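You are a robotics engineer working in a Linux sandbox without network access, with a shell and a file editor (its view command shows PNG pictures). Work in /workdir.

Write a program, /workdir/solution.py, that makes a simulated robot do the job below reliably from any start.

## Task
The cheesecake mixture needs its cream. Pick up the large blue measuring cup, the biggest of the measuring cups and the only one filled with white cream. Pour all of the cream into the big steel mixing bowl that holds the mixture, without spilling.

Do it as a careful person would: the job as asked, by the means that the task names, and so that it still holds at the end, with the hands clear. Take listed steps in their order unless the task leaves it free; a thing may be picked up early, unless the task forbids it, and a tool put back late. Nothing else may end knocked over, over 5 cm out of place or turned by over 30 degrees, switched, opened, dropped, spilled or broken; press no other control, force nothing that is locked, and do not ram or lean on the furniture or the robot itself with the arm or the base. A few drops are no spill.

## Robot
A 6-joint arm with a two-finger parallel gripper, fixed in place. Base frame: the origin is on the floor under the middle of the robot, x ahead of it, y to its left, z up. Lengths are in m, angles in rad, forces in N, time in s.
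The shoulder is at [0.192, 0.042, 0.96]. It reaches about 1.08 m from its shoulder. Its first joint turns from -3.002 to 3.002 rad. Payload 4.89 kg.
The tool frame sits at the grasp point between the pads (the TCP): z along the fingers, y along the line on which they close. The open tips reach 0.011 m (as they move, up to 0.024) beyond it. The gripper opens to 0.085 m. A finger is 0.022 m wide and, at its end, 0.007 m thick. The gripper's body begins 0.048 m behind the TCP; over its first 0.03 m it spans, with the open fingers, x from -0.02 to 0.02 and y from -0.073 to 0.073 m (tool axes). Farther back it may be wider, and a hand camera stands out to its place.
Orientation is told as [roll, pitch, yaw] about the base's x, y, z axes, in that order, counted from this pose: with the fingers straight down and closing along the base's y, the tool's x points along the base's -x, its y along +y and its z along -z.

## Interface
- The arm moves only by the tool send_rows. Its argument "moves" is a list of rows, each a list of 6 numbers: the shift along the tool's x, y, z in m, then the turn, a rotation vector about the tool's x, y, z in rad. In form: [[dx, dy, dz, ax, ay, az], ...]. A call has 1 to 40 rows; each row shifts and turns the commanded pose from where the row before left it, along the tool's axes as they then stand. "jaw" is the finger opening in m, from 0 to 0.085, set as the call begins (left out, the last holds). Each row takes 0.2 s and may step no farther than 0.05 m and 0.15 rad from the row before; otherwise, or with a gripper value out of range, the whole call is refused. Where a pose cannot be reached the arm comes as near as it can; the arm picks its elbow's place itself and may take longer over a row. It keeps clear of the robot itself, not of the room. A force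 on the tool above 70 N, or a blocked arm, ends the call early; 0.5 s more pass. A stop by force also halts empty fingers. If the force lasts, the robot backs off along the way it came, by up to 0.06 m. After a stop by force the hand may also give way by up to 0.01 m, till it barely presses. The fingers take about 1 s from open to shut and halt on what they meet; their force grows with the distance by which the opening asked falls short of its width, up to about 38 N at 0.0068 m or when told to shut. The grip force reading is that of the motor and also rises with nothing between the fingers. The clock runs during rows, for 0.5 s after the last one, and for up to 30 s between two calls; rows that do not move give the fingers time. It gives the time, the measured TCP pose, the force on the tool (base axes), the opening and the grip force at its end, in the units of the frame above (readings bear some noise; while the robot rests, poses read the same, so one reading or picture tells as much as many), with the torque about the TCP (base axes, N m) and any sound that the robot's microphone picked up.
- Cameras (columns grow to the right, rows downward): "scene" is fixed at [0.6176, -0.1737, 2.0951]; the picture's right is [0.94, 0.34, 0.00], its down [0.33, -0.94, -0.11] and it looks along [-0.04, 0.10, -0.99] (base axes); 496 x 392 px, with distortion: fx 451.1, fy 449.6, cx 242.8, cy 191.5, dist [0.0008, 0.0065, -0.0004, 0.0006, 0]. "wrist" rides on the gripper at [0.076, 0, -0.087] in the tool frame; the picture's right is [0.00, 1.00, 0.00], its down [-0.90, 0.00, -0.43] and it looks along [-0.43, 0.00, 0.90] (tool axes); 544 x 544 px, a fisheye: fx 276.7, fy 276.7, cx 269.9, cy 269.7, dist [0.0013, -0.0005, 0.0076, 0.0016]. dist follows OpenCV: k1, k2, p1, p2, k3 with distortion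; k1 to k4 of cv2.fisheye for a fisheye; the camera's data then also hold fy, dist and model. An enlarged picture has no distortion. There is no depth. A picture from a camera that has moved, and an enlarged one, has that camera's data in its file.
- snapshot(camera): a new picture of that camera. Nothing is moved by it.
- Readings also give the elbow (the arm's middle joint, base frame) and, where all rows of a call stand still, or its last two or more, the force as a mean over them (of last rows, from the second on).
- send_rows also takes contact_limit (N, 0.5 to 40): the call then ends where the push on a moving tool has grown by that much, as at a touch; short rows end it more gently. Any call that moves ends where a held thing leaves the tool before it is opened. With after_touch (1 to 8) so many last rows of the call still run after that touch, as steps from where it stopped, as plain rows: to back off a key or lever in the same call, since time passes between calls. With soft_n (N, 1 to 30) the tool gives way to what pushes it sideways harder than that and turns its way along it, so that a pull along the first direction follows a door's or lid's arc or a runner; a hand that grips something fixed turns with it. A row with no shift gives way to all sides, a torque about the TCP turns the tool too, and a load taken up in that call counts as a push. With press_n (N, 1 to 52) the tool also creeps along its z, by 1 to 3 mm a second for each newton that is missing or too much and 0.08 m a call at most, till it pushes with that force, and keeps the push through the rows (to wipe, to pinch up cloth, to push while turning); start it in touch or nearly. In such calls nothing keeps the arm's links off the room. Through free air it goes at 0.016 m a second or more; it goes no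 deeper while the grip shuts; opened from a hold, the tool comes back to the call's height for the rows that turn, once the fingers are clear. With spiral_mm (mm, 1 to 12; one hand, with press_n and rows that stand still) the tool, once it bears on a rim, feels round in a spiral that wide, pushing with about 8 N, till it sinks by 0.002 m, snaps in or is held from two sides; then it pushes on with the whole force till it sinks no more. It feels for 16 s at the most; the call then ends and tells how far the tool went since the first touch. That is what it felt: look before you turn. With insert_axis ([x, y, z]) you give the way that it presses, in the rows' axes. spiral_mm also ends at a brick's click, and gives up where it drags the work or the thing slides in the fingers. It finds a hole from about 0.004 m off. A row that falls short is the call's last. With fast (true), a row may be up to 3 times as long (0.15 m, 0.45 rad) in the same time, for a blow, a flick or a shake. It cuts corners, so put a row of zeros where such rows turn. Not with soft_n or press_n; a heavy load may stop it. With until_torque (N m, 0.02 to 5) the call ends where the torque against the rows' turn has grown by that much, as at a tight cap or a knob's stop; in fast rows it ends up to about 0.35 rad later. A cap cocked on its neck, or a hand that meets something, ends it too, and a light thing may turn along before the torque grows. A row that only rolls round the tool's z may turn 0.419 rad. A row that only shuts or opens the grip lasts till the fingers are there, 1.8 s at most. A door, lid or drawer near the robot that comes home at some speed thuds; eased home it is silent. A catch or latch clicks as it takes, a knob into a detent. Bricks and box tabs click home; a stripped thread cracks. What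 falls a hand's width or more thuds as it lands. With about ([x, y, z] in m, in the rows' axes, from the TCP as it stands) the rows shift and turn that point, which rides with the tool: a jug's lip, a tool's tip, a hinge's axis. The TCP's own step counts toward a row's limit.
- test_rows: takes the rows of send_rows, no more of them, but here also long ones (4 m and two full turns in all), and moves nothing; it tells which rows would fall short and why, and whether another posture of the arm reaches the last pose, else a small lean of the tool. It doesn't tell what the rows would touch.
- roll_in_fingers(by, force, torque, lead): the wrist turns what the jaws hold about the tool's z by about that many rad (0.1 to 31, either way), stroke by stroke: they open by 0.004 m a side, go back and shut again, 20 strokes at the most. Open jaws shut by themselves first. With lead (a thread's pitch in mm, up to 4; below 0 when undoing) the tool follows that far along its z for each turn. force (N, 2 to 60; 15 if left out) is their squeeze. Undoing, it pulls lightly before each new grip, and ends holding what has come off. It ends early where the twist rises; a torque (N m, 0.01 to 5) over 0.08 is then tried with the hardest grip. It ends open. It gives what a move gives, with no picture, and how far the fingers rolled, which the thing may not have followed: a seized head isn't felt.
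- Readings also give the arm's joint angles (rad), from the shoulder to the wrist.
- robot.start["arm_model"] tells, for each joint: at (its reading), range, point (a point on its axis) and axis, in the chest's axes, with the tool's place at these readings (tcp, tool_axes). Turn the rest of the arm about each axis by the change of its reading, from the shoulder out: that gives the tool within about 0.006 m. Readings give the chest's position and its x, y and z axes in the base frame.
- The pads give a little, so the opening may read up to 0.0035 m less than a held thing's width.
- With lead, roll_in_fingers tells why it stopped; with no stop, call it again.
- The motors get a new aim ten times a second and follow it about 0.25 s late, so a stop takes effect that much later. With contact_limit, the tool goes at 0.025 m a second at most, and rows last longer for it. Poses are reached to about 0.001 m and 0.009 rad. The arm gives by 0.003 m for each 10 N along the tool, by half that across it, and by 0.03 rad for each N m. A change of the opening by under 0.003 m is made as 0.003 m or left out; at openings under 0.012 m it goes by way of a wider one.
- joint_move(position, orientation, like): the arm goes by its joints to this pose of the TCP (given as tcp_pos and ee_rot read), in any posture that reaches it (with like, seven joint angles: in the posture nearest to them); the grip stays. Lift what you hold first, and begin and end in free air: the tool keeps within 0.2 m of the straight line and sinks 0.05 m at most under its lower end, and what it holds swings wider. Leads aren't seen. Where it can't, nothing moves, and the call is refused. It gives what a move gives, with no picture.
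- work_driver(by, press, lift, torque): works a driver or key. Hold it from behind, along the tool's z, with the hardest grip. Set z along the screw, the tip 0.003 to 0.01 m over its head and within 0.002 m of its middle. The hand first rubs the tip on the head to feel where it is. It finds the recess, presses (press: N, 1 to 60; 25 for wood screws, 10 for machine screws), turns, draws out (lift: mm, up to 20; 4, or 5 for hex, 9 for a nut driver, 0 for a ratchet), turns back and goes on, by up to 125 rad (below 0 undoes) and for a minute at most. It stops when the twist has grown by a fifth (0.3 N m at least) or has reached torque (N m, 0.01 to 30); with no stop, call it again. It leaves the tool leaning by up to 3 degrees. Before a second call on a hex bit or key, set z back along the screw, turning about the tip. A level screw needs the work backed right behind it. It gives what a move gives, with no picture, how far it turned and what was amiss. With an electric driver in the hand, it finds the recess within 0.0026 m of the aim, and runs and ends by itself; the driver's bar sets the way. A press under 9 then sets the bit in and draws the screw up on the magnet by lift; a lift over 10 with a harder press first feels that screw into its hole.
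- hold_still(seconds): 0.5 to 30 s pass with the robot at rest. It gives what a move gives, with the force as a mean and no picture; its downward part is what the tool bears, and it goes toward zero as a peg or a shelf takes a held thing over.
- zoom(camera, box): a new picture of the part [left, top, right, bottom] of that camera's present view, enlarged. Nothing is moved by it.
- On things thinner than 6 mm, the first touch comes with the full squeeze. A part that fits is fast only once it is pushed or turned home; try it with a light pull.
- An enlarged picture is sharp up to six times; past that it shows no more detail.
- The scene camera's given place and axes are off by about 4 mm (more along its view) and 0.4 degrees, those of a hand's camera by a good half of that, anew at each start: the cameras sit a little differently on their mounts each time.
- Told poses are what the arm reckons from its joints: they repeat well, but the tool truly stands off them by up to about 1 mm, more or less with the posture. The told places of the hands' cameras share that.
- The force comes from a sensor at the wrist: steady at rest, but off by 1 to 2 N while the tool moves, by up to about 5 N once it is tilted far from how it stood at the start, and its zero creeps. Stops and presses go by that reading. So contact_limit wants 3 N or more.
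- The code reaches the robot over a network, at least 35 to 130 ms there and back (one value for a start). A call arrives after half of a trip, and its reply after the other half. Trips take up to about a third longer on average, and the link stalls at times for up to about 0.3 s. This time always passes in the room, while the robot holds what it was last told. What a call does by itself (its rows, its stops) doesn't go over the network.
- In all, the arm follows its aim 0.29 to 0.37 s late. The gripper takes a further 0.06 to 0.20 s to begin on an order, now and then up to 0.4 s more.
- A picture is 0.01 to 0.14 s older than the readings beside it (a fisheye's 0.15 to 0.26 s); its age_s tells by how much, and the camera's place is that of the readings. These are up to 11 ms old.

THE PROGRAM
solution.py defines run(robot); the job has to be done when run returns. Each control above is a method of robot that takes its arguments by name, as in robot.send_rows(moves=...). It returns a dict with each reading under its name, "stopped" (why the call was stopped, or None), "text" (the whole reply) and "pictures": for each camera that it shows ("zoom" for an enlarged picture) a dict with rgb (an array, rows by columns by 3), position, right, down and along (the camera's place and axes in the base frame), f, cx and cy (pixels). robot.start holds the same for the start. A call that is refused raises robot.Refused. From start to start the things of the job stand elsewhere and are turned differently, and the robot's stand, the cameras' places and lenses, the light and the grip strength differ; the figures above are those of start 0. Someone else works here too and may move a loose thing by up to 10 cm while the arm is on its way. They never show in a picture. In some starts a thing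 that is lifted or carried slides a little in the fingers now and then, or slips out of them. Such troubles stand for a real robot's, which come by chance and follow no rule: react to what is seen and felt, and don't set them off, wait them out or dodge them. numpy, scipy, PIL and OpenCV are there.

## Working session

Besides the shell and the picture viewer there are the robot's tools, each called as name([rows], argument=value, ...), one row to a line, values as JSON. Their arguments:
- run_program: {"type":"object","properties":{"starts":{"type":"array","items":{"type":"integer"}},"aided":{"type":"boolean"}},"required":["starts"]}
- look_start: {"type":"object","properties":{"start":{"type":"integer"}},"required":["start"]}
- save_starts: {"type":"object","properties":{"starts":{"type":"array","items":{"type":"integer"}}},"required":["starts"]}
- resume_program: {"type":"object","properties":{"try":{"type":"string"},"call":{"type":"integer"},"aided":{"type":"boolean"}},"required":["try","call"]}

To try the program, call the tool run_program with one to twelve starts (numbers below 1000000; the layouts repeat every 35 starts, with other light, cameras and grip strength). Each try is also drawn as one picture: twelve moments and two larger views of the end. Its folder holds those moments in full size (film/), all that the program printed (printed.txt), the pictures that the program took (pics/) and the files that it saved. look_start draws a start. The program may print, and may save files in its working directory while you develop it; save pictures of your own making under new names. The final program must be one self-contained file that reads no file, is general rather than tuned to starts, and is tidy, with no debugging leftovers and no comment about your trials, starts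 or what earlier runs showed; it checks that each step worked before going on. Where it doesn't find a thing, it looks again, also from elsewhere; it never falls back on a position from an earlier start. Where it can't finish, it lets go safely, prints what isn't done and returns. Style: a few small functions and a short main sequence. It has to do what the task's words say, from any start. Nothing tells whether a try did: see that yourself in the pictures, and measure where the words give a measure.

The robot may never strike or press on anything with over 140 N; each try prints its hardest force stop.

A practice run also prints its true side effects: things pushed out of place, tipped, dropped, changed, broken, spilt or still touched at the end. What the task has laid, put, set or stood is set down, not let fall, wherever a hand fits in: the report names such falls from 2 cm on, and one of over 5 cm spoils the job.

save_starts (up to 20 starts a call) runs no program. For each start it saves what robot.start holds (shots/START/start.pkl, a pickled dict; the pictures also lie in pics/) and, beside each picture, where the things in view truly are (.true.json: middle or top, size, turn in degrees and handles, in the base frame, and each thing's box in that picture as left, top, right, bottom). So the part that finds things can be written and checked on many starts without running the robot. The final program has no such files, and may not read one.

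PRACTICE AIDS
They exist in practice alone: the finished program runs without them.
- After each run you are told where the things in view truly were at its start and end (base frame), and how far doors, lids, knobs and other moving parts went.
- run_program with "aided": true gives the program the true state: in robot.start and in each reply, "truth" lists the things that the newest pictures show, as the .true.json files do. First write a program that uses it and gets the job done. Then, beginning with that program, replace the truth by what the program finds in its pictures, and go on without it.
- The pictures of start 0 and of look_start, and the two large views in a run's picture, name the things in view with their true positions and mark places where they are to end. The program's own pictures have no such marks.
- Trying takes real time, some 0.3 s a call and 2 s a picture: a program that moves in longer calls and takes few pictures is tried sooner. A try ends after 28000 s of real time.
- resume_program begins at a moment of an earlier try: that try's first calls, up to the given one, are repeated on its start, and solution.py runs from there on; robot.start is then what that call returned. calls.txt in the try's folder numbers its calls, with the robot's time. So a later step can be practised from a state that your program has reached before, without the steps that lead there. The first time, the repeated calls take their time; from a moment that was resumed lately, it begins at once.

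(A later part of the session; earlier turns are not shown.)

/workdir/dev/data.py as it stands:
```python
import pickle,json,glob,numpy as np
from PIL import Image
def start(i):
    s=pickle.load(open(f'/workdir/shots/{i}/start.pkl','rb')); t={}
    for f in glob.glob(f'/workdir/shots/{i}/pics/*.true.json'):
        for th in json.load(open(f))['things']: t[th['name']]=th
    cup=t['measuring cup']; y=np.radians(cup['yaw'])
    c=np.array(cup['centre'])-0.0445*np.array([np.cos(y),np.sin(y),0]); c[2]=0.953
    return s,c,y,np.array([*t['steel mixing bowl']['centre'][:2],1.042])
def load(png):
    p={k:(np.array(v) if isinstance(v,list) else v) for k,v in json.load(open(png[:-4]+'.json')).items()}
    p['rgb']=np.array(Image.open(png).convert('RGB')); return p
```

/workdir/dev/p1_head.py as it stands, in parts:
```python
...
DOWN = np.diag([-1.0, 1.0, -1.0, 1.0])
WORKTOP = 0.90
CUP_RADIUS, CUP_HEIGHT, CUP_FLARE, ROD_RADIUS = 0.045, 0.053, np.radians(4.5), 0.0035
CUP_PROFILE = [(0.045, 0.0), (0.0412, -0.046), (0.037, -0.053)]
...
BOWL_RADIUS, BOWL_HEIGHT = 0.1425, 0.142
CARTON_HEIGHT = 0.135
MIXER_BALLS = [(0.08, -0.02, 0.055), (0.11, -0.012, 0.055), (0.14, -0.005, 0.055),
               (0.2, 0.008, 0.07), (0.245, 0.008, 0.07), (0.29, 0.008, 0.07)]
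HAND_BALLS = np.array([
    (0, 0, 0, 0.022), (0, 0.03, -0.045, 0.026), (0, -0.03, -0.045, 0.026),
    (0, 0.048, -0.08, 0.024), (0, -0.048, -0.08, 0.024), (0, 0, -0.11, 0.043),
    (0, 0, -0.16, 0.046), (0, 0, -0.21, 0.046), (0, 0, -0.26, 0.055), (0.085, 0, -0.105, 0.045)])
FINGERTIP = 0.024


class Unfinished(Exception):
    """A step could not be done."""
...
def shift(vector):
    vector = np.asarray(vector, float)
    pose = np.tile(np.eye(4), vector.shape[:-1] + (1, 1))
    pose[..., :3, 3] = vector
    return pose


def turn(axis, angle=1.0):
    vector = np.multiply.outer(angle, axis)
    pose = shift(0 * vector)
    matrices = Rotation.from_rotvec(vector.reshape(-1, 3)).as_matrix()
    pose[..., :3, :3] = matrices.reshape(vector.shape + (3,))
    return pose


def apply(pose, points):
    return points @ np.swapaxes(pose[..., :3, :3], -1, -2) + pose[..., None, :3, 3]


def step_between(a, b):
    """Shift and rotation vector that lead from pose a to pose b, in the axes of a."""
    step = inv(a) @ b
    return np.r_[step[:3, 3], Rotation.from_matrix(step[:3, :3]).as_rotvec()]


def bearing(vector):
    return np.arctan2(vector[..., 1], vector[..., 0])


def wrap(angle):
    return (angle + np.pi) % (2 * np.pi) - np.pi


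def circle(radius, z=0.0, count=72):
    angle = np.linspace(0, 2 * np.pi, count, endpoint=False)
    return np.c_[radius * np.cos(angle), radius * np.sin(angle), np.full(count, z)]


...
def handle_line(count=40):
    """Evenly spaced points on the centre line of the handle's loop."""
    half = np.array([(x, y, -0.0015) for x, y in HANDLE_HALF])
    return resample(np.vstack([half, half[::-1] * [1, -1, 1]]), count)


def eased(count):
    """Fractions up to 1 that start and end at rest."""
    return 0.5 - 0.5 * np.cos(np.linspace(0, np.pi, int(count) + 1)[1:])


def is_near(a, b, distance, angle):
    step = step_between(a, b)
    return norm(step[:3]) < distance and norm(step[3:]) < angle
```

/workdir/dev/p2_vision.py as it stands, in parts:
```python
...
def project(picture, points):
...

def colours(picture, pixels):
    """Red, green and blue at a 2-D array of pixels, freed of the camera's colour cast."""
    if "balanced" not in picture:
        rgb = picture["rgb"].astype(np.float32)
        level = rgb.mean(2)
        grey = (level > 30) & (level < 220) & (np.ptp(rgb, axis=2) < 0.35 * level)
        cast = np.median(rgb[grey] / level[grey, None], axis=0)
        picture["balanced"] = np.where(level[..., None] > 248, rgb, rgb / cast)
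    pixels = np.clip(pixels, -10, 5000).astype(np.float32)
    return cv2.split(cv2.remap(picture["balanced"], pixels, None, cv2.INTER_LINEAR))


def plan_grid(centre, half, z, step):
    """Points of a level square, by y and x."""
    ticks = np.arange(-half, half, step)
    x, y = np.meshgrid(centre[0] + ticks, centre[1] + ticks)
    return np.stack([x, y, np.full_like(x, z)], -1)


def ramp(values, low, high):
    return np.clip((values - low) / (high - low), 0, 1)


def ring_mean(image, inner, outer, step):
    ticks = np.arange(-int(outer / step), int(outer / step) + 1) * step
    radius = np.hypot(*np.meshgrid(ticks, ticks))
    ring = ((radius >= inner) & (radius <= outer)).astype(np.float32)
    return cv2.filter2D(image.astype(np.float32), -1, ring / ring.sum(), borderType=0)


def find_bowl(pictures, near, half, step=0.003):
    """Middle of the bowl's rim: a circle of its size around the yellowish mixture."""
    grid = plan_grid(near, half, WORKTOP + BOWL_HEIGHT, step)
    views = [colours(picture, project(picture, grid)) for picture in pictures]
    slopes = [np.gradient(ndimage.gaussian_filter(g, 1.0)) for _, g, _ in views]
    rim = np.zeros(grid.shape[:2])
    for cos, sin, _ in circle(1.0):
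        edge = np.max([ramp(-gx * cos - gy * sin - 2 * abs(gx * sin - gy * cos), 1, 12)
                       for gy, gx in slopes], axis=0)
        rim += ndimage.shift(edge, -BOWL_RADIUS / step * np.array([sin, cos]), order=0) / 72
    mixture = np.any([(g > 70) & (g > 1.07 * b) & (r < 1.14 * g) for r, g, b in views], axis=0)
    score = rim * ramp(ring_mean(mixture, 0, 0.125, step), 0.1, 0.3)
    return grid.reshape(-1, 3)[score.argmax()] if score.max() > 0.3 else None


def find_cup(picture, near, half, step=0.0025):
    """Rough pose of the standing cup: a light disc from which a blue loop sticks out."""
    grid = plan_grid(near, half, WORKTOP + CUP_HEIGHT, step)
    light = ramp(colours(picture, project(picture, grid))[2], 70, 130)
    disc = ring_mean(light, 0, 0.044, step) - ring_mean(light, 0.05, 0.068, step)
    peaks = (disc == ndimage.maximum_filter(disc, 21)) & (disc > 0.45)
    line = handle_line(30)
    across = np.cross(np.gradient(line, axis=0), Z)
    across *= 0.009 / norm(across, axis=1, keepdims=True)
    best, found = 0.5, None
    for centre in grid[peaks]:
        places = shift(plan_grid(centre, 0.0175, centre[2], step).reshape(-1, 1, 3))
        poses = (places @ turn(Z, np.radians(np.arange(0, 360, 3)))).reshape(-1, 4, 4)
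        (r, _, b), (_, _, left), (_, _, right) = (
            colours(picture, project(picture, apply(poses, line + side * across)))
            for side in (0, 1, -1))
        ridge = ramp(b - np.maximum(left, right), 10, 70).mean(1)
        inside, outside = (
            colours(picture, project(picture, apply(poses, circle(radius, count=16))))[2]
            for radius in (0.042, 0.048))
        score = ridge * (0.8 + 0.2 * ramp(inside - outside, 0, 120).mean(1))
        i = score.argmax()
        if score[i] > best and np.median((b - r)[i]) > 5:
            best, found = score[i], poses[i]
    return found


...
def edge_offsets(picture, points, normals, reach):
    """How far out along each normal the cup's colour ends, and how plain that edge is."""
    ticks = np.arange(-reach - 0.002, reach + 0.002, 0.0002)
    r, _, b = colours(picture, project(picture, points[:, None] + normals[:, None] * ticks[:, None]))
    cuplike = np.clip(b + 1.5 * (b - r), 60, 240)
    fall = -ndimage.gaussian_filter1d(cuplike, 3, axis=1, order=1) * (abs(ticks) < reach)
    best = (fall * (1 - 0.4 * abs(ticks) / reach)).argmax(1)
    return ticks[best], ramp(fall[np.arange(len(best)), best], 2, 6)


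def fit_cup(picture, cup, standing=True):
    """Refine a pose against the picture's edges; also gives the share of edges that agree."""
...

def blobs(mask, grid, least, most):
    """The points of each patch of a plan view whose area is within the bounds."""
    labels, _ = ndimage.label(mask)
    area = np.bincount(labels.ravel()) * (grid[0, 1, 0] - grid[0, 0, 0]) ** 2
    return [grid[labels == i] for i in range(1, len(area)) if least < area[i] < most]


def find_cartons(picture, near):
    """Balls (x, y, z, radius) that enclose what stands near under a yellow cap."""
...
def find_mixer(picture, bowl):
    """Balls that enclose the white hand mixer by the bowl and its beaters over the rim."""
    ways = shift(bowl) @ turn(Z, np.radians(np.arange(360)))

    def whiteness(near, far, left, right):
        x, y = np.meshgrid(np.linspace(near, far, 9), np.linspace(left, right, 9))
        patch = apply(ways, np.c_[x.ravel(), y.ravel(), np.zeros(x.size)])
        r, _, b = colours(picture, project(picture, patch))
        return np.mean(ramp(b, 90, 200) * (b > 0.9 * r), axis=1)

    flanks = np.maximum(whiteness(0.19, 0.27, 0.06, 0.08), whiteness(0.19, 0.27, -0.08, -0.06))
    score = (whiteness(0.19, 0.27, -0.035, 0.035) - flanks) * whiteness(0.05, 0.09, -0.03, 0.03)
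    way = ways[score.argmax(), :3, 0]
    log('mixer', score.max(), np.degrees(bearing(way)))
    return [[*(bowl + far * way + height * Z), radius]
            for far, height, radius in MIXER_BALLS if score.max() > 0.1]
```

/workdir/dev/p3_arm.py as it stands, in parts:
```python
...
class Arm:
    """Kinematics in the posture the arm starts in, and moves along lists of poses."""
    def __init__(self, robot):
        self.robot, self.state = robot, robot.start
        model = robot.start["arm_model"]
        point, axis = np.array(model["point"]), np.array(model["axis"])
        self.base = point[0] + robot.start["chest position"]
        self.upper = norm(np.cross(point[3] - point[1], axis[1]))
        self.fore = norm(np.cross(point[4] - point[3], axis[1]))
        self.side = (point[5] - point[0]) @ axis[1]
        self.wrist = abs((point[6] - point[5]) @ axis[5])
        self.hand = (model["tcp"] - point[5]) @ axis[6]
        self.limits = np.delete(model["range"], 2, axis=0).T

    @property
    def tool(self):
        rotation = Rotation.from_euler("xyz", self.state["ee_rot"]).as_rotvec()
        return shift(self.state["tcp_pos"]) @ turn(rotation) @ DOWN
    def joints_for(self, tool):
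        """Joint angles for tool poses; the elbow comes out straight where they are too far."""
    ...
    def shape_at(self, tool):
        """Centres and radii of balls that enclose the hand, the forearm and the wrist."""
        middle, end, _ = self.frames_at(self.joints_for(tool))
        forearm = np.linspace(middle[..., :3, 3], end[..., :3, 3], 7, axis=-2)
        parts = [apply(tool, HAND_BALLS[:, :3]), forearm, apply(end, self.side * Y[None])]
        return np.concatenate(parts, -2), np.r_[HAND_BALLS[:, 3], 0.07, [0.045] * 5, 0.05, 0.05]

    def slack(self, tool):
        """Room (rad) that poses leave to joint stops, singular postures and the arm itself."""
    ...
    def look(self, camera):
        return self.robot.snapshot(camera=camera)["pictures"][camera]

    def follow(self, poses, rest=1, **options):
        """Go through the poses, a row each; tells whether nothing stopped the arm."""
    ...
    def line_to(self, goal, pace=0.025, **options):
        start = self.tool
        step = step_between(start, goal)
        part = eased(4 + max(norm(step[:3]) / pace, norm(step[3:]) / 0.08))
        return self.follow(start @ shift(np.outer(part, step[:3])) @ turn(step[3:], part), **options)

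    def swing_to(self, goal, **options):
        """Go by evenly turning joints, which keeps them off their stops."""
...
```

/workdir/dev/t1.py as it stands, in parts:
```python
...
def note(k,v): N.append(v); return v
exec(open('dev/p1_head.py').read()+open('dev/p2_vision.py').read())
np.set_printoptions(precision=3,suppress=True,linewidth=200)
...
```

View /tmp/a.png

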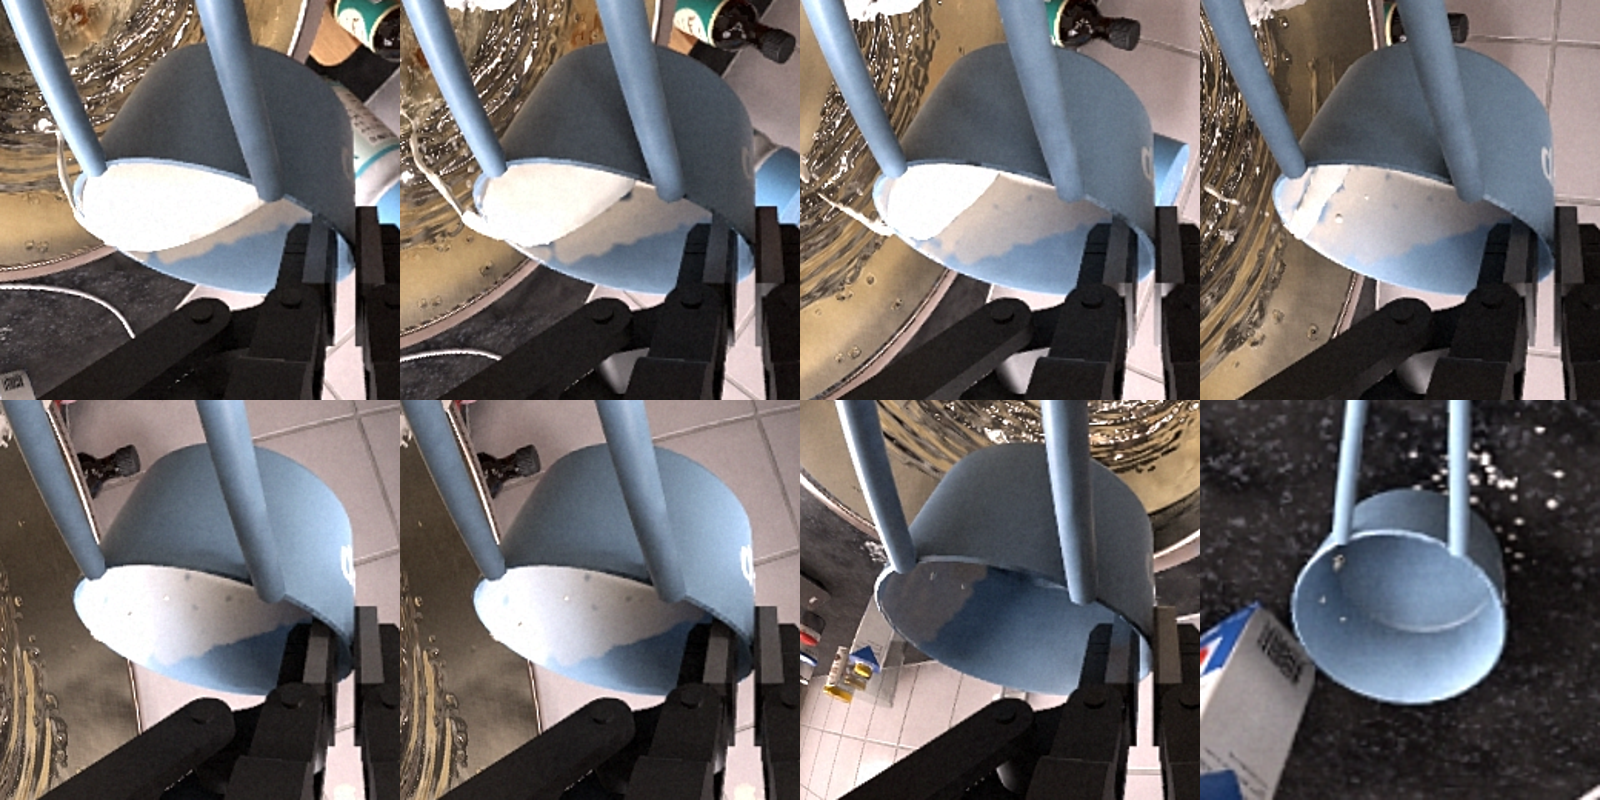

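```bash
cd /workdir; python3 - <<'EOF'
import re
s=open('dev/p2_vision.py').read()
i=s.index("def colours"); j=s.index("def plan_grid")
s=s[:i]+'''def colour_cast(rgb):
    """The camera's gain on red, green and blue, judged by what is nearly grey."""
    level = rgb.mean(2)
    grey = (level > 30) & (level < 220) & (np.ptp(rgb, axis=2) < 0.35 * level)
    return np.median(rgb[grey] / level[grey, None], axis=0)


def balanced(picture, cast):
    rgb = picture["rgb"]
    rgb = np.where(rgb.min(2, keepdims=True) > 245, rgb, rgb / cast)
    return {**picture, "rgb": rgb.astype(np.float32)}


def colours(picture, points):
    """Red, green and blue that a picture shows at a 2-D array of points in the room."""
    pixels = np.clip(project(picture, points), -10, 5000).astype(np.float32)
    return cv2.split(cv2.remap(picture["rgb"], pixels, None, cv2.INTER_LINEAR))


'''+s[j:]
s=s.replace("colours(picture, project(picture, grid))","colours(picture, grid)")
s=s.replace("colours(picture, project(picture, apply(poses, line + side * across)))","colours(picture, apply(poses, line + side * across))")
s=s.replace("colours(picture, project(picture, apply(poses, circle(radius, count=16))))","colours(picture, apply(poses, circle(radius, count=16)))")
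s=s.replace("colours(picture, project(picture, points[:, None] + normals[:, None] * ticks[:, None]))","colours(picture, points[:, None] + normals[:, None] * ticks[:, None])")
s=s.replace("colours(picture, project(picture, patch))","colours(picture, patch)")
s=s.replace("    log('mixer', score.max(), np.degrees(bearing(way)))\n","")
s=s.replace("def blobs(",'''def freeboard(picture, cup):
    """How far under the rim the far inner wall turns from blue to cream."""
    depths = np.arange(0.006, 0.046, 0.0005)
    far = bearing(cup[:3, 3] - picture["position"]) + np.linspace(-0.9, 0.9, 25)
    wall = (CUP_RADIUS - 0.002) * X - np.outer(depths, [np.tan(CUP_FLARE), 0, 1])
    r, _, b = colours(picture, apply(shift(cup[:3, 3]) @ turn(Z, far), wall))
    paling = ndimage.gaussian_filter1d(np.mean(r / (b + 1), axis=0), 2, order=1)
    return depths[paling.argmax()]


def holds_cream(picture, cup):
    """Whether the part of the cup's floor that shows through its mouth is white."""
    floor = np.vstack([circle(radius, 0.003 - CUP_HEIGHT) for radius in (0.01, 0.02, 0.03, 0.036)])
    rays = apply(inv(cup), picture["position"]) - floor
    at_rim = floor - rays * floor[:, 2:] / rays[:, 2:]
    shown = norm(at_rim, axis=1) < CUP_RADIUS - 0.004
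    r, _, b = colours(picture, apply(cup, floor)[None])
    return np.sum(shown & (r > 0.94 * b)) > 0.4 * shown.sum()


def blobs(''')
open('dev/p2_vision.py','w').write(s)

s=open('dev/p3_arm.py').read()
s=re.sub(r"            log\('move'.*\n","",s)
s=s.replace('''        return self.robot.snapshot(camera=camera)["pictures"][camera]''','''        picture = self.robot.snapshot(camera=camera)["pictures"][camera]
        return balanced(picture, self.casts[camera])''')
s=s.replace('''axis=0).T

''','''axis=0).T
        self.casts = {camera: colour_cast(picture["rgb"])
                      for camera, picture in robot.start["pictures"].items()}

''')
open('dev/p3_arm.py','w').write(s)

s=open('dev/p1_head.py').read()
s=s.replace("(0.08, -0.02, 0.055), (0.11, -0.012, 0.055), (0.14, -0.005, 0.055)","(0.08, -0.03, 0.07), (0.11, -0.025, 0.07), (0.15, -0.015, 0.07)")
s=s.replace("(0, 0, -0.16, 0.046), (0, 0, -0.21, 0.046), (0, 0, -0.26, 0.055), (0.085, 0, -0.105, 0.045)])","(0, 0, -0.16, 0.046), (0, 0, -0.21, 0.046), (0, 0, -0.26, 0.055),\n    (-0.05, 0, -0.12, 0.025), (0.082, 0, -0.1, 0.032)])")
open('dev/p1_head.py','w').write(s)
EOF
cat > dev/p4_plan.py <<'EOF'
# ---------------------------------------------------------------- planning

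def headroom(shape, obstacles, margin):
    """How far a set of balls may sink before it nears the worktop or an obstacle."""
    centres, radii = shape
    apart = sum((centres[..., None, i] - obstacles[:, i]) ** 2 for i in (0, 1))
    reach = (radii[:, None] + obstacles[:, 3] + margin) ** 2 - apart
    floor = np.where(reach > 0, obstacles[:, 2] + np.sqrt(abs(reach)), 0).max(-1)
    return (centres[..., 2] - np.maximum(floor, WORKTOP + radii + margin)).min(-1)


def obstacles_in(room):
    rim = np.c_[circle(BOWL_RADIUS - 0.005, -0.01, 48) + room.bowl, np.full(48, 0.012)]
    return np.array([*rim, *room.mixer, *room.cartons])


def carried_headroom(arm, room, cups, grip):
    points = np.vstack([circle(*ring, count=16) for ring in CUP_PROFILE[::2]] + [handle_line(12)])
    shapes = (apply(cups, points), np.full(len(points), 0.004)), arm.shape_at(cups @ grip)
    return np.min([headroom(shape, obstacles_in(room), 0.02) for shape in shapes], axis=0)


def pinch_at(around, lean, flip, depth):
    """Tool pose, in the cup's frame, that has the wall between the fingertips."""
    wall = turn(Z, around) @ shift((CUP_RADIUS - 0.001) * X) @ turn(Y, CUP_FLARE)
    beyond = (0.7 * depth - 0.011 * abs(np.sin(lean))) / np.cos(lean)
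    return (wall @ shift(-0.3 * depth * Z) @ turn(X, lean) @ turn(Z, flip) @ DOWN
            @ shift((beyond - FINGERTIP) * Z))


def raised(arm, cup):
    """The cup's pose at carrying height, drawn in where the arm would be stretched."""
    out = (cup[:3, 3] - arm.base) * [1, 1, 0]
    return shift((CARRY_HEIGHT - cup[2, 3]) * Z - out * max(0, 0.6 - 0.51 / norm(out))) @ cup


def carry_path(start, end):
    """Upright cup poses from start to end, slow enough not to slosh."""
    step = step_between(start, end)
    part = eased(min(38, 8 + max(norm(step[:3]) / 0.024, norm(step[3:]) / 0.085)))
    return start @ shift(np.outer(part, step[:3])) @ turn(step[3:], part)


def pour_path(arm, room, pour, tilts=TILTS):
    """Cup poses that tip it about its lip, from carrying height down to as low as is free."""
    from_beaters = room.bowl - room.mixer[0][:3] if room.mixer else np.zeros(3)
    aim = room.bowl + 0.4 * from_beaters * [1, 1, 0]
    spout = shift(aim) @ turn(Z, pour.heading) @ shift(-0.012 * X)
    from_lip = shift(-CUP_RADIUS * X) @ turn(Z, -pour.lip)
    rise = -carried_headroom(arm, room, spout @ turn(Y, TILTS) @ from_lip, pour.grip)
    rise = ndimage.uniform_filter1d(ndimage.maximum_filter1d(np.maximum(rise, 0), 3), 3)
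    rise += max(0, CARRY_HEIGHT - aim[2] - rise[0]) * ramp(TILTS, 0.7, 0)
    return shift(np.outer(np.interp(tilts, TILTS, rise), Z)) @ spout @ turn(Y, tilts) @ from_lip


def strain(slack):
    return np.where(slack < 0.06, np.inf, 3 * np.maximum(0, 0.45 - slack))


def rank_pinches(arm, room, cup, depth):
    """The pinches that the arm can make, each with its cost, the best first."""
    choices = np.radians(list(itertools.product(range(70, 291, 10), range(-50, 51, 10), (-90, 90))))
    grips = np.array([pinch_at(*choice, depth) for choice in choices])
    tools = np.array([cup, HOVER @ cup, raised(arm, cup)])[:, None] @ grips
    cost = strain(arm.slack(tools).min(0)) + 2.5 * choices[:, 1] ** 2
    shape = arm.shape_at(tools[0])
    camera = apply(grips, HAND_BALLS[-1:, :3])
    to_handle = norm(camera - handle_line(), axis=2).min(1) - HAND_BALLS[-1, 3]
    for margin, penalty in ((0.025, 0.3), (0.015, 1), (0.006, np.inf)):
        cost[(headroom(shape, obstacles_in(room), margin) < 0) | (to_handle < margin)] += penalty
    return [(cost[i], grips[i]) for i in cost.argsort() if np.isfinite(cost[i])]


def best_pour(arm, room, start, grip):
    """The easiest, lowest way to carry the cup from start and tip it away from the fingers."""
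    best = SimpleNamespace(cost=np.inf)
    opposite = bearing(-apply(grip, 0.015 * Z)[0])
    for aside, heading in np.radians(list(itertools.product((0, -30, 30), range(0, 360, 15)))):
        pour = SimpleNamespace(grip=grip, lip=wrap(opposite + aside), heading=heading)
        if abs(pour.lip) < np.radians(75):
            continue
        cups = pour_path(arm, room, pour)
        fall = apply(cups[3:] @ turn(Z, pour.lip), CUP_RADIUS * X)[..., 2].mean() - room.bowl[2]
        pour.cost = 20 * fall + 0.3 * norm(step_between(start, cups[0])[3:]) + 0.4 * abs(aside)
        if pour.cost < best.cost:
            carry = carry_path(start, cups[0])[::2]
            tools = np.concatenate([carry, cups]) @ grip
            pour.cost += strain(arm.slack(tools).min())
            if (pour.cost < best.cost and abs(np.diff(arm.joints_for(tools), axis=0)).max() < 0.7
                    and carried_headroom(arm, room, carry, grip).min() > -0.005):
                best = pour
    return best


def best_pinch(arm, room, cup, depth):
    """The pinch that best serves both the picking up and the pour."""
    least, best = np.inf, None
    for rank, (cost, grip) in enumerate(rank_pinches(arm, room, cup, depth)):
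        if cost + 0.03 * rank > least:
            break
        cost += best_pour(arm, room, raised(arm, cup), grip).cost
        if cost < least:
            least, best = cost, grip
    if best is None:
        raise Unfinished("there is no safe way to take the cup and pour from it")
    return best


EOF
python3 - <<'EOF'
s=open('/workdir/dev/p1_head.py').read()
s=s.replace("FINGERTIP = 0.024\n","""FINGERTIP, JAW_OPEN = 0.024, 0.03
CARRY_HEIGHT = WORKTOP + 0.26
HOVER = np.array([[1, 0, 0, 0], [0, 1, 0, 0], [0, 0, 1, 0.04], [0, 0, 0, 1]])
TILTS = np.radians(np.linspace(0, 112, 11))
""")
open('/workdir/dev/p1_head.py','w').write(s)
EOF
cat > dev/p5_main.py <<'EOF'
# ---------------------------------------------------------------- the steps

def look_at(arm, place, distance=0.16):
    """A wrist picture of a place, from as steeply above it as the arm reaches."""
    for tilt in np.radians(np.arange(0, 60, 5)):
        tool = (shift(place) @ turn(Z, bearing(place - arm.base)) @ turn(Y, -tilt) @ DOWN
                @ shift([-0.034, 0, -distance]))
        if arm.slack(tool) > 0.25:
            break
    if not arm.swing_to(tool, jaw=0.085):
        raise Unfinished("the arm was stopped on its way to look")
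    return arm.look("wrist")


def search(arm, find, name):
    """Find a thing with the scene camera, else with the wrist camera along the worktop."""
    ahead = np.r_[arm.base[:2] + [0.7, 0], WORKTOP]
    for side in (None, 0.0, -0.3, 0.3):
        picture = arm.look("scene") if side is None else look_at(arm, ahead + side * Y, 0.3)
        found = find(picture, ahead, 0.8)
        if found is not None:
            return found, picture
    raise Unfinished(f"the {name} was not found")


def survey(arm):
    bowl, picture = search(arm, find_bowl, "mixing bowl")
    mixer = find_mixer(picture, bowl)
    cup, picture = search(arm, find_cup, "measuring cup")
    return SimpleNamespace(bowl=bowl, mixer=mixer, cup=cup, cartons=find_cartons(picture, cup[:3, 3]))


def inspect_cup(arm, room):
    """Measure the standing cup from close by; gives the picture that shows it."""
    for _ in range(5):
        picture = look_at(arm, apply(room.cup, 0.02 * X)[0])
        rough = find_cup(picture, room.cup[:3, 3], 0.25)
        if rough is None:
            room.cup, _ = search(arm, find_cup, "measuring cup")
            continue
        cup, agreement = fit_cup(picture, rough)
        if agreement > 0.6 and is_near(cup, room.cup, 0.04, np.pi):
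            room.cup, room.cartons = cup, find_cartons(picture, cup[:3, 3]) or room.cartons
            return picture
        room.cup = rough
    raise Unfinished("the measuring cup could not be made out from close by")


def holding(arm):
    return 0.0015 < arm.state["grip_width"] < 0.012


def seen_grip(arm, grip):
    """The tool's pose in the cup's frame as the wrist camera shows it now."""
    if not holding(arm):
        raise Dropped("the cup left the fingers")
    cup, agreement = fit_cup(arm.look("wrist"), arm.tool @ inv(grip), standing=False)
    return inv(cup) @ arm.tool if agreement > 0.4 else grip


def move_cup(arm, cups, grip, **options):
    if not arm.follow(cups @ grip, **options):
        raise Unfinished("the arm was stopped") if holding(arm) else Dropped("the cup left the fingers")


def carry_to(arm, cup, grip):
    move_cup(arm, carry_path(arm.tool @ inv(grip), cup), grip, rest=2)
    return seen_grip(arm, grip)


def let_go(arm):
    arm.follow([], jaw=JAW_OPEN)
    arm.line_to(HOVER @ arm.tool)
    arm.line_to(raised(arm, arm.tool))


def pinch(arm, room, grip):
    """Shut the fingers on the cup's wall, provided it still stands where it was seen."""
    arm.swing_to(raised(arm, room.cup) @ grip, jaw=JAW_OPEN)
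    for above, options in ((shift(0.09 * Z), {}), (HOVER, {}), (np.eye(4), {"contact_limit": 4})):
        arrived = arm.line_to(above @ room.cup @ grip, **options)
        cup, agreement = fit_cup(arm.look("wrist"), room.cup)
        if not (arrived and agreement > 0.35 and is_near(cup, room.cup, 0.007, 0.15)):
            return False
    arm.follow([], jaw=0.0)
    return holding(arm)


def pour_cream(arm, room, grip):
    grip = carry_to(arm, raised(arm, room.cup), grip)
    for _ in range(3):
        pour = best_pour(arm, room, arm.tool @ inv(grip), grip)
        if np.isinf(pour.cost):
            raise Unfinished("there is no safe way to pour")
        pour.grip = grip = carry_to(arm, pour_path(arm, room, pour)[0], grip)
        picture = arm.look("scene")
        bowl = find_bowl(picture, room.bowl, 0.35)
        if bowl is None or norm(bowl - room.bowl) < 0.012:
            break
        room.bowl = bowl
    cups = pour_path(arm, room, pour, eased(70) * TILTS[-1])
    arm.line_to(cups[0] @ grip)
    move_cup(arm, cups, grip, rest=25)
    move_cup(arm, cups[::-2], grip)
    return seen_grip(arm, grip)


def put_back(arm, room, grip):
    grip = carry_to(arm, raised(arm, room.cup), grip)
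    grip = carry_to(arm, HOVER @ room.cup, grip)
    arm.line_to(HOVER @ room.cup @ grip)
    arm.line_to(shift(-0.004 * Z) @ room.cup @ grip, contact_limit=3)
    let_go(arm)


class Dropped(Unfinished):
    pass


def run(robot):
    arm = Arm(robot)
    room = survey(arm)
    for _ in range(4):
        picture = inspect_cup(arm, room)
        holds_cream(picture, room.cup)
        depth = np.clip(freeboard(picture, room.cup) - 0.006, 0.012, 0.022)
        grip = best_pinch(arm, room, room.cup, depth)
        if pinch(arm, room, grip):
            break
        let_go(arm)
    grip = seen_grip(arm, grip)
    grip = carry_to(arm, HOVER @ room.cup, grip)
    grip = pour_cream(arm, room, grip)
    put_back(arm, room, grip)
    holds_cream(inspect_cup(arm, room), room.cup)
EOF
python3 - <<'EOF'
s=open('/workdir/dev/p2_vision.py').read()
i=s.index("def find_bowl"); j=s.index("def find_cup")
s=s[:i]+'''def find_bowl(picture, near, half, step=0.003):
    """Middle of the bowl's rim: a circle of its size around the yellowish mixture."""
    grid = plan_grid(near, half, WORKTOP + BOWL_HEIGHT, step)
    r, g, b = colours(picture, grid)
    gy, gx = np.gradient(ndimage.gaussian_filter(g, 1.0))
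    rim = np.zeros(g.shape)
    for cos, sin, _ in circle(1.0, count=72):
        edge = ramp(-gx * cos - gy * sin - 2 * abs(gx * sin - gy * cos), 1, 12)
        rim += ndimage.shift(edge, -BOWL_RADIUS / step * np.array([sin, cos]), order=0) / 72
    mixture = (g > 70) & (g > 1.07 * b) & (r < 1.14 * g)
    score = rim * ramp(ring_mean(mixture, 0, 0.125, step), 0.05, 0.2)
    return grid.reshape(-1, 3)[score.argmax()] if score.max() > 0.3 else None


'''+s[j:]
open('/workdir/dev/p2_vision.py','w').write(s)
EOF
cat > dev/hook.py <<'EOF'


import pickle
np.set_printoptions(precision=4, suppress=True, linewidth=200)
_LOG = open('log.txt', 'w'); _OUT = []
def log(*a): print(*a, file=_LOG, flush=True)
def _fmt(cup): return '%s %s' % (apply(cup, np.array([0.0445, 0, -0.0255]))[0], np.degrees(Rotation.from_matrix(cup[:3, :3]).as_euler('xyz')).round(1))
def _wrap(name, text):
    f = globals()[name]
    def g(*a, **k):
        r = f(*a, **k); log('   ', name, text(r, *a)); return r
    globals()[name] = g
def _fit(r, picture, guess, *a):
    _OUT[-1]['guess'] = guess; _OUT[-1]['fit'] = r
    return '%s share %.2f' % (_fmt(r[0]), r[1])
_wrap('fit_cup', _fit)
for _n in ('freeboard', 'holds_cream', 'find_bowl', 'pinch'): _wrap(_n, lambda r, *a: r)
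_wrap('find_cartons', lambda r, *a: np.array(r[::3]).round(3).tolist())
_wrap('find_cup', lambda r, *a: None if r is None else _fmt(r))
_wrap('best_pinch', lambda r, *a: 'around %.0f lean %.0f depth %.4f' % (np.degrees(bearing(apply(r, 0.015 * Z)[0])), np.degrees(np.arcsin(r[2, 0])), a[-1]))
_wrap('seen_grip', lambda r, *a: 'around %.0f lean %.1f side %.1f tip %.4f' % (np.degrees(bearing(apply(r, 0.015 * Z)[0])), np.degrees(np.arcsin(r[2, 0])), np.degrees(np.arcsin(r[2, 1])), apply(r, FINGERTIP * Z)[0, 2]))
class _Spy:
    def __init__(s, robot): s.r = robot; s.start = s.last = robot.start; s.Refused = robot.Refused; s.n = 0
    def __getattr__(s, name):
        def call(**k):
            r = getattr(s.r, name)(**k); s.n += 1
            if 'tcp_pos' in r:
                s.last = r
                extra = {a: b for a, b in r.items() if a not in ('text', 'time', 'tcp_pos', 'ee_rot', 'ft_force', 'mean force', 'wrist_torque', 'grip_width', 'gripper_force', 'joint angles', 'elbow', "joints allow a turn about the tool's z of", 'chest position', 'chest axes', 'truth', 'pictures') and b}
                log(s.n, 'move', len(k.get('moves', [])), r['time'], r['tcp_pos'], r['ft_force'], r['grip_width'], r['gripper_force'], extra or '')
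            elif name == 'snapshot':
                t = {t['name']: t for t in r.get('truth', [])}; c = t.get('measuring cup')
                log(s.n, k['camera'], c and (c['centre'], c['yaw'], c['tilt']))
                _OUT.append(dict(n=s.n, camera=k['camera'], picture=r['pictures'][k['camera']], truth=t, state={a: s.last[a] for a in ('tcp_pos', 'ee_rot', 'grip_width')}))
            return r
        return call
_run = run
def run(robot):
    try: _run(_Spy(robot))
    finally: pickle.dump((robot.start, _OUT), open('out.pkl', 'wb'))
EOF
cat > dev/build.sh <<'EOF'
cd /workdir; cat dev/p1_head.py dev/p2_vision.py dev/p3_arm.py dev/p4_plan.py dev/p5_main.py > dev/clean.py
cp dev/clean.py solution.py
[ "$1" = clean ] || cat dev/hook.py >> solution.py
EOF
sh dev/build.sh
cat > dev/t2.py <<'EOF'
import sys,time; sys.path.insert(0,'dev')
from data import *
from clean import *
NS=SimpleNamespace
np.set_printoptions(precision=2,suppress=True,linewidth=200)
D=lambda a: round(float(np.degrees(a)))
for i in (map(int,sys.argv[1:]) if len(sys.argv)>1 else range(35)):
    s,c,y,B=start(i); t=time.time()
    arm=Arm(NS(start=s)); p=balanced(s['pictures']['scene'],arm.casts['scene'])
    room=NS(bowl=B,mixer=find_mixer(p,B),cartons=find_cartons(p,c))
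    cup=shift(c)@turn(Z,y)
    try: g=best_pinch(arm,room,cup,0.02)
    except Unfinished: print(i,'NONE'); continue
    P=best_pour(arm,room,raised(arm,cup),g)
    print(i,'(%.1f'%P.cost,D(np.arcsin(g[2,0])),D(P.heading),'%.0fs)'%(time.time()-t),end=' ')
EOF
python3 dev/t2.py
```

```text
0 (2.4 -20 240 2s) 1 (1.6 -30 240 2s) 2 (2.2 -10 225 3s) 3 (1.8 -10 225 1s) 4 (1.3 -30 135 1s) 5 (2.1 -20 240 2s) 6 (1.6 -30 240 2s) 7 (1.7 -30 240 1s) 8 (1.8 -20 240 3s) 9 (1.5 -30 240 2s) 10 (1.5 -30 135 3s) 11 (1.7 -20 225 2s) 12 (1.6 -20 225 1s) 13 (1.8 -30 240 2s) 14 (1.2 -30 135 2s) 15 (0.8 -30 150 2s) 16 (2.0 -20 255 2s) 17 (1.0 -30 225 2s) 18 (2.2 -20 240 1s) 19 (2.0 -20 225 1s) 20 (1.0 -30 225 1s) 21 (1.2 -30 135 2s) 22 (1.2 30 135 2s) 23 (1.6 30 120 2s) 24 (1.0 -30 150 2s) 25 (1.0 -40 240 1s) 26 (1.8 -30 135 4s) 27 (1.1 30 135 2s) 28 (1.6 -30 240 2s) 29 (0.8 -40 135 1s) 30 (1.6 -20 225 2s) 31 (1.2 -20 225 2s) 32 (1.6 -30 240 2s) 33 (1.5 -30 240 2s) 34 (0.9 40 135 2s) 
```

run_program(starts=[0,3,5,8,22,25], aided=true)

```text
start 0: the program ran to its end; ended at 93 s after 37 calls; force stops 0; side effects: none; picture: runs/009_start0/film.png
truly, at the start (base frame, m): measuring cup middle [0.845, -0.254, 0.928], turned 13.0 degrees; steel mixing bowl middle [0.822, 0.154, 0.973], turned -90.0 degrees
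truly, at the end (base frame, m): measuring cup middle [0.844, -0.258, 0.928], turned 4.0 degrees; steel mixing bowl middle [0.822, 0.154, 0.973], turned -90.0 degrees; lid middle [1.03, -0.4, 1.031], turned -65.0 degrees; double cream carton middle [1.03, -0.4, 0.966], turned -65.0 degrees; hob power key middle [0.744, -0.095, 0.903], slid to -0.0 (shut 0.0, open 0.002); mixer cord middle [0.88, -0.066, 0.909]; silicone spatula middle [0.69, -0.38, 0.906], turned -90.0 degrees; hob plus key middle [0.744, -0.058, 0.903], slid to -0.0 (shut 0.0, open 0.002); hob minus key middle [0.744, -0.03, 0.903], slid to -0.0 (shut 0.0, open 0.002); back right ring key middle [0.744, 0.007, 0.903], slid to -0.0 (shut 0.0, open 0.002); kitchen scale middle [0.85, -0.58, 0.909], turned -90.0 degrees; front right ring key middle [0.744, 0.033, 0.903], slid to -0.0 (shut 0.0, open 0.002); back left ring key middle [0.744, 0.059, 0.903], slid to -0.0 (shut 0.0, open 0.002); mixer plug middle [1.238, -0.28, 1.03], turned -90.0 degrees; front left ring key middle [0.744, 0.085, 0.903], slid to -0.0 (shut 0.0, open 0.002); kitchen scale tare button middle [0.764, -0.635, 0.919], slid to -0.0 (shut 0.0, open 0.002)
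truly, parts that move: hob power key slides from 0 (shut) to 2 (open) mm: -0 at the start, -0 to -0 on the way, -0 at the end; hob plus key slides from 0 (shut) to 2 (open) mm: -0 at the start, -0 to -0 on the way, -0 at the end; hob minus key slides from 0 (shut) to 2 (open) mm: -0 at the start, -0 to -0 on the way, -0 at the end; back right ring key slides from 0 (shut) to 2 (open) mm: -0 at the start, -0 to -0 on the way, -0 at the end; front right ring key slides from 0 (shut) to 2 (open) mm: -0 at the start, -0 to -0 on the way, -0 at the end; back left ring key slides from 0 (shut) to 2 (open) mm: -0 at the start, -0 to -0 on the way, -0 at the end; top baking drawer slides from 0 (shut) to 380 (open) mm: 0 at the start, 0 to 0 on the way, 0 at the end; front left ring key slides from 0 (shut) to 2 (open) mm: -0 at the start, -0 to -0 on the way, -0 at the end

start 3: the program crashed; ended at 26 s after 16 calls; force stops 0; side effects: spilled 14 ml or g; something was spilt; picture: runs/009_start3/film.png
truly, at the start (base frame, m): measuring cup middle [0.847, -0.295, 0.928], turned 4.0 degrees; steel mixing bowl middle [0.773, 0.154, 0.973], turned -90.0 degrees
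truly, at the end (base frame, m): measuring cup middle [0.856, -0.253, 0.928], turned -20.0 degrees; steel mixing bowl middle [0.773, 0.154, 0.973], turned -90.0 degrees; lid middle [0.98, -0.4, 1.031], turned -65.0 degrees; mixer cord middle [0.83, -0.066, 0.909]; double cream carton middle [0.98, -0.4, 0.966], turned -65.0 degrees; hob power key middle [0.694, -0.095, 0.903], slid to -0.0 (shut 0.0, open 0.002); hob plus key middle [0.694, -0.058, 0.903], slid to -0.0 (shut 0.0, open 0.002); silicone spatula middle [0.64, -0.38, 0.906], turned -90.0 degrees; hob minus key middle [0.694, -0.03, 0.903], slid to -0.0 (shut 0.0, open 0.002); back right ring key middle [0.694, 0.007, 0.903], slid to -0.0 (shut 0.0, open 0.002); front right ring key middle [0.694, 0.033, 0.903], slid to -0.0 (shut 0.0, open 0.002); kitchen scale middle [0.8, -0.58, 0.909], turned -90.0 degrees; back left ring key middle [0.694, 0.059, 0.903], slid to -0.0 (shut 0.0, open 0.002); mixer plug middle [1.188, -0.28, 1.03], turned -90.0 degrees; front left ring key middle [0.694, 0.085, 0.903], slid to -0.0 (shut 0.0, open 0.002); measuring jug middle [1.05, -0.57, 0.972], turned -110.0 degrees
truly, parts that move: hob power key slides from 0 (shut) to 2 (open) mm: -0 at the start, -0 to -0 on the way, -0 at the end; hob plus key slides from 0 (shut) to 2 (open) mm: -0 at the start, -0 to -0 on the way, -0 at the end; hob minus key slides from 0 (shut) to 2 (open) mm: -0 at the start, -0 to -0 on the way, -0 at the end; back right ring key slides from 0 (shut) to 2 (open) mm: -0 at the start, -0 to -0 on the way, -0 at the end; front right ring key slides from 0 (shut) to 2 (open) mm: -0 at the start, -0 to -0 on the way, -0 at the end; back left ring key slides from 0 (shut) to 2 (open) mm: -0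 at the start, -0 to -0 on the way, -0 at the end; kitchen scale tare button slides from 0 (shut) to 2 (open) mm: -0 at the start, -0 to -0 on the way, -0 at the end; front left ring key slides from 0 (shut) to 2 (open) mm: -0 at the start, -0 to -0 on the way, -0 at the end
Traceback (most recent call last):
  File "solution.py", line 678, in run
    try: _run(_Spy(robot))
         ~~~~^^^^^^^^^^^^^
  File "solution.py", line 637, in run
    grip = pour_cream(arm, room, grip)
  File "solution.py", line 594, in pour_cream
    grip = carry_to(arm, raised(arm, room.cup), grip)
  File "solution.py", line 571, in carry_to
    move_cup(arm, carry_path(arm.tool @ inv(grip), cup), grip, rest=2)
    ~~~~~~~~^^^^^^^^^^^^^^^^^^^^^^^^^^^^^^^^^^^^^^^^^^^^^^^^^^^^^^^^^^
  File "solution.py", line 567, in move_cup
    raise Unfinished("the arm was stopped") if holding(arm) else Dropped("the cup left the fingers")
<run_path>.Dropped: the cup left the fingers

start 5: the program ran to its end; ended at 91 s after 37 calls; force stops 0; side effects: none; picture: runs/009_start5/film.png
truly, at the start (base frame, m): measuring cup middle [0.882, -0.232, 0.928], turned -66.0 degrees; steel mixing bowl middle [0.823, 0.204, 0.973], turned -90.0 degrees
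truly, at the end (base frame, m): measuring cup middle [0.882, -0.232, 0.928], turned -67.0 degrees; steel mixing bowl middle [0.823, 0.204, 0.973], turned -90.0 degrees; lid middle [1.03, -0.35, 1.031], turned -65.0 degrees; double cream carton middle [1.03, -0.35, 0.966], turned -65.0 degrees; mixer cord middle [0.88, -0.016, 0.909]; hob power key middle [0.744, -0.045, 0.903], slid to -0.0 (shut 0.0, open 0.002); silicone spatula middle [0.69, -0.33, 0.906], turned -90.0 degrees; hob plus key middle [0.744, -0.008, 0.903], slid to -0.0 (shut 0.0, open 0.002); hob minus key middle [0.744, 0.02, 0.903], slid to -0.0 (shut 0.0, open 0.002); mixer plug middle [1.238, -0.23, 1.03], turned -90.0 degrees; back right ring key middle [0.744, 0.057, 0.903], slid to -0.0 (shut 0.0, open 0.002); kitchen scale middle [0.85, -0.53, 0.909], turned -90.0 degrees; front right ring key middle [0.744, 0.083, 0.903], slid to -0.0 (shut 0.0, open 0.002); measuring jug middle [1.1, -0.52, 0.972], turned -110.0 degrees; back left ring key middle [0.744, 0.109, 0.903], slid to -0.0 (shut 0.0, open 0.002); front left ring key middle [0.744, 0.135, 0.903], slid to -0.0 (shut 0.0, open 0.002)
truly, parts that move: hob power key slides from 0 (shut) to 2 (open) mm: -0 at the start, -0 to -0 on the way, -0 at the end; hob plus key slides from 0 (shut) to 2 (open) mm: -0 at the start, -0 to -0 on the way, -0 at the end; hob minus key slides from 0 (shut) to 2 (open) mm: -0 at the start, -0 to -0 on the way, -0 at the end; back right ring key slides from 0 (shut) to 2 (open) mm: -0 at the start, -0 to -0 on the way, -0 at the end; front right ring key slides from 0 (shut) to 2 (open) mm: -0 at the start, -0 to -0 on the way, -0 at the end; kitchen scale tare button slides from 0 (shut) to 2 (open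) mm: -0 at the start, -0 to -0 on the way, -0 at the end; back left ring key slides from 0 (shut) to 2 (open) mm: -0 at the start, -0 to -0 on the way, -0 at the end; front left ring key slides from 0 (shut) to 2 (open) mm: -0 at the start, -0 to -0 on the way, -0 at the end

start 8: the program crashed; ended at 33 s after 16 calls; force stops 0; side effects: spilled 56 ml or g; something was spilt; picture: runs/009_start8/film.png
truly, at the start (base frame, m): measuring cup middle [0.85, -0.154, 0.928], turned 61.0 degrees; steel mixing bowl middle [0.772, 0.204, 0.973], turned -90.0 degrees
truly, at the end (base frame, m): measuring cup middle [0.886, -0.231, 0.928], turned 105.0 degrees; steel mixing bowl middle [0.772, 0.204, 0.973], turned -90.0 degrees; lid middle [0.98, -0.35, 1.031], turned -65.0 degrees; double cream carton middle [0.98, -0.35, 0.966], turned -65.0 degrees; mixer cord middle [0.83, -0.016, 0.909]; silicone spatula middle [0.64, -0.33, 0.906], turned -90.0 degrees; hob power key middle [0.694, -0.045, 0.903], slid to -0.0 (shut 0.0, open 0.002); hob plus key middle [0.694, -0.008, 0.903], slid to -0.0 (shut 0.0, open 0.002); kitchen scale middle [0.8, -0.53, 0.909], turned -90.0 degrees; hob minus key middle [0.694, 0.02, 0.903], slid to -0.0 (shut 0.0, open 0.002); mixer plug middle [1.188, -0.23, 1.03], turned -90.0 degrees; measuring jug middle [1.05, -0.52, 0.972], turned -110.0 degrees; back right ring key middle [0.694, 0.057, 0.903], slid to -0.0 (shut 0.0, open 0.002); front right ring key middle [0.694, 0.083, 0.903], slid to -0.0 (shut 0.0, open 0.002); kitchen scale tare button middle [0.714, -0.585, 0.919], slid to -0.0 (shut 0.0, open 0.002); back left ring key middle [0.694, 0.109, 0.903], slid to -0.0 (shut 0.0, open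 0.002)
truly, parts that move: hob power key slides from 0 (shut) to 2 (open) mm: -0 at the start, -0 to -0 on the way, -0 at the end; hob plus key slides from 0 (shut) to 2 (open) mm: -0 at the start, -0 to -0 on the way, -0 at the end; hob minus key slides from 0 (shut) to 2 (open) mm: -0 at the start, -0 to -0 on the way, -0 at the end; back right ring key slides from 0 (shut) to 2 (open) mm: -0 at the start, -0 to -0 on the way, -0 at the end; front right ring key slides from 0 (shut) to 2 (open) mm: -0 at the start, -0 to -0 on the way, -0 at the end; back left ring key slides from 0 (shut) to 2 (open) mm: -0 at the start, -0 to -0 on the way, -0 at the end; front left ring key slides from 0 (shut) to 2 (open) mm: -0 at the start, -0 to -0 on the way, -0 at the end; kitchen scale tare button slides from 0 (shut) to 2 (open) mm: -0 at the start, -0 to -0 on the way, -0 at the end
Traceback (most recent call last):
  File "solution.py", line 678, in run
    try: _run(_Spy(robot))
         ~~~~^^^^^^^^^^^^^
  File "solution.py", line 637, in run
    grip = pour_cream(arm, room, grip)
  File "solution.py", line 594, in pour_cream
    grip = carry_to(arm, raised(arm, room.cup), grip)
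  File "solution.py", line 571, in carry_to
    move_cup(arm, carry_path(arm.tool @ inv(grip), cup), grip, rest=2)
    ~~~~~~~~^^^^^^^^^^^^^^^^^^^^^^^^^^^^^^^^^^^^^^^^^^^^^^^^^^^^^^^^^^
  File "solution.py", line 567, in move_cup
    raise Unfinished("the arm was stopped") if holding(arm) else Dropped("the cup left the fingers")
<run_path>.Dropped: the cup left the fingers

start 22: the program crashed; ended at 29 s after 16 calls; force stops 0; side effects: full cup tipped; spilled 122 ml or g; something was spilt; picture: runs/009_start22/film.png
truly, at the start (base frame, m): measuring cup middle [0.835, -0.209, 0.928], turned -141.0 degrees; steel mixing bowl middle [0.823, 0.204, 0.973], turned -90.0 degrees
truly, at the end (base frame, m): measuring cup middle [0.876, -0.224, 0.932], turned -144.0 degrees; steel mixing bowl middle [0.823, 0.204, 0.973], turned -90.0 degrees; lid middle [1.03, -0.35, 1.031], turned -65.0 degrees; double cream carton middle [1.03, -0.35, 0.966], turned -65.0 degrees; mixer cord middle [0.88, -0.016, 0.909]; hob power key middle [0.744, -0.045, 0.903], slid to -0.0 (shut 0.0, open 0.002); silicone spatula middle [0.69, -0.33, 0.906], turned -90.0 degrees; hob plus key middle [0.744, -0.008, 0.903], slid to -0.0 (shut 0.0, open 0.002); hob minus key middle [0.744, 0.02, 0.903], slid to -0.0 (shut 0.0, open 0.002); mixer plug middle [1.238, -0.23, 1.03], turned -90.0 degrees; kitchen scale middle [0.85, -0.53, 0.909], turned -90.0 degrees; back right ring key middle [0.744, 0.057, 0.903], slid to -0.0 (shut 0.0, open 0.002); measuring jug middle [1.1, -0.52, 0.972], turned -110.0 degrees; front right ring key middle [0.744, 0.083, 0.903], slid to -0.0 (shut 0.0, open 0.002); back left ring key middle [0.744, 0.109, 0.903],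 slid to -0.0 (shut 0.0, open 0.002); kitchen scale tare button middle [0.764, -0.585, 0.919], slid to -0.0 (shut 0.0, open 0.002)
truly, parts that move: hob power key slides from 0 (shut) to 2 (open) mm: -0 at the start, -0 to -0 on the way, -0 at the end; hob plus key slides from 0 (shut) to 2 (open) mm: -0 at the start, -0 to -0 on the way, -0 at the end; hob minus key slides from 0 (shut) to 2 (open) mm: -0 at the start, -0 to -0 on the way, -0 at the end; back right ring key slides from 0 (shut) to 2 (open) mm: -0 at the start, -0 to -0 on the way, -0 at the end; front right ring key slides from 0 (shut) to 2 (open) mm: -0 at the start, -0 to -0 on the way, -0 at the end; back left ring key slides from 0 (shut) to 2 (open) mm: -0 at the start, -0 to -0 on the way, -0 at the end; front left ring key slides from 0 (shut) to 2 (open) mm: -0 at the start, -0 to -0 on the way, -0 at the end; kitchen scale tare button slides from 0 (shut) to 2 (open) mm: -0 at the start, -0 to -0 on the way, -0 at the end
Traceback (most recent call last):
  File "solution.py", line 678, in run
    try: _run(_Spy(robot))
         ~~~~^^^^^^^^^^^^^
  File "solution.py", line 637, in run
    grip = pour_cream(arm, room, grip)
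  File "solution.py", line 594, in pour_cream
    grip = carry_to(arm, raised(arm, room.cup), grip)
  File "solution.py", line 571, in carry_to
    move_cup(arm, carry_path(arm.tool @ inv(grip), cup), grip, rest=2)
    ~~~~~~~~^^^^^^^^^^^^^^^^^^^^^^^^^^^^^^^^^^^^^^^^^^^^^^^^^^^^^^^^^^
  File "solution.py", line 567, in move_cup
    raise Unfinished("the arm was stopped") if holding(arm) else Dropped("the cup left the fingers")
<run_path>.Dropped: the cup left the fingers

start 25: the program ran to its end; ended at 91 s after 37 calls; force stops 0; side effects: none; picture: runs/009_start25/film.png
truly, at the start (base frame, m): measuring cup middle [1.082, -0.234, 0.928], turned -4.0 degrees; steel mixing bowl middle [0.823, 0.204, 0.973], turned -90.0 degrees
truly, at the end (base frame, m): measuring cup middle [1.083, -0.234, 0.928], turned -3.0 degrees; steel mixing bowl middle [0.823, 0.204, 0.973], turned -90.0 degrees; lid middle [1.03, -0.35, 1.031], turned -65.0 degrees; double cream carton middle [1.03, -0.35, 0.966], turned -65.0 degrees; mixer plug middle [1.238, -0.23, 1.03], turned -90.0 degrees; mixer cord middle [0.88, -0.016, 0.909]; measuring jug middle [1.1, -0.52, 0.972], turned -110.0 degrees; kitchen scale middle [0.85, -0.53, 0.909], turned -90.0 degrees; silicone spatula middle [0.69, -0.33, 0.906], turned -90.0 degrees
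```

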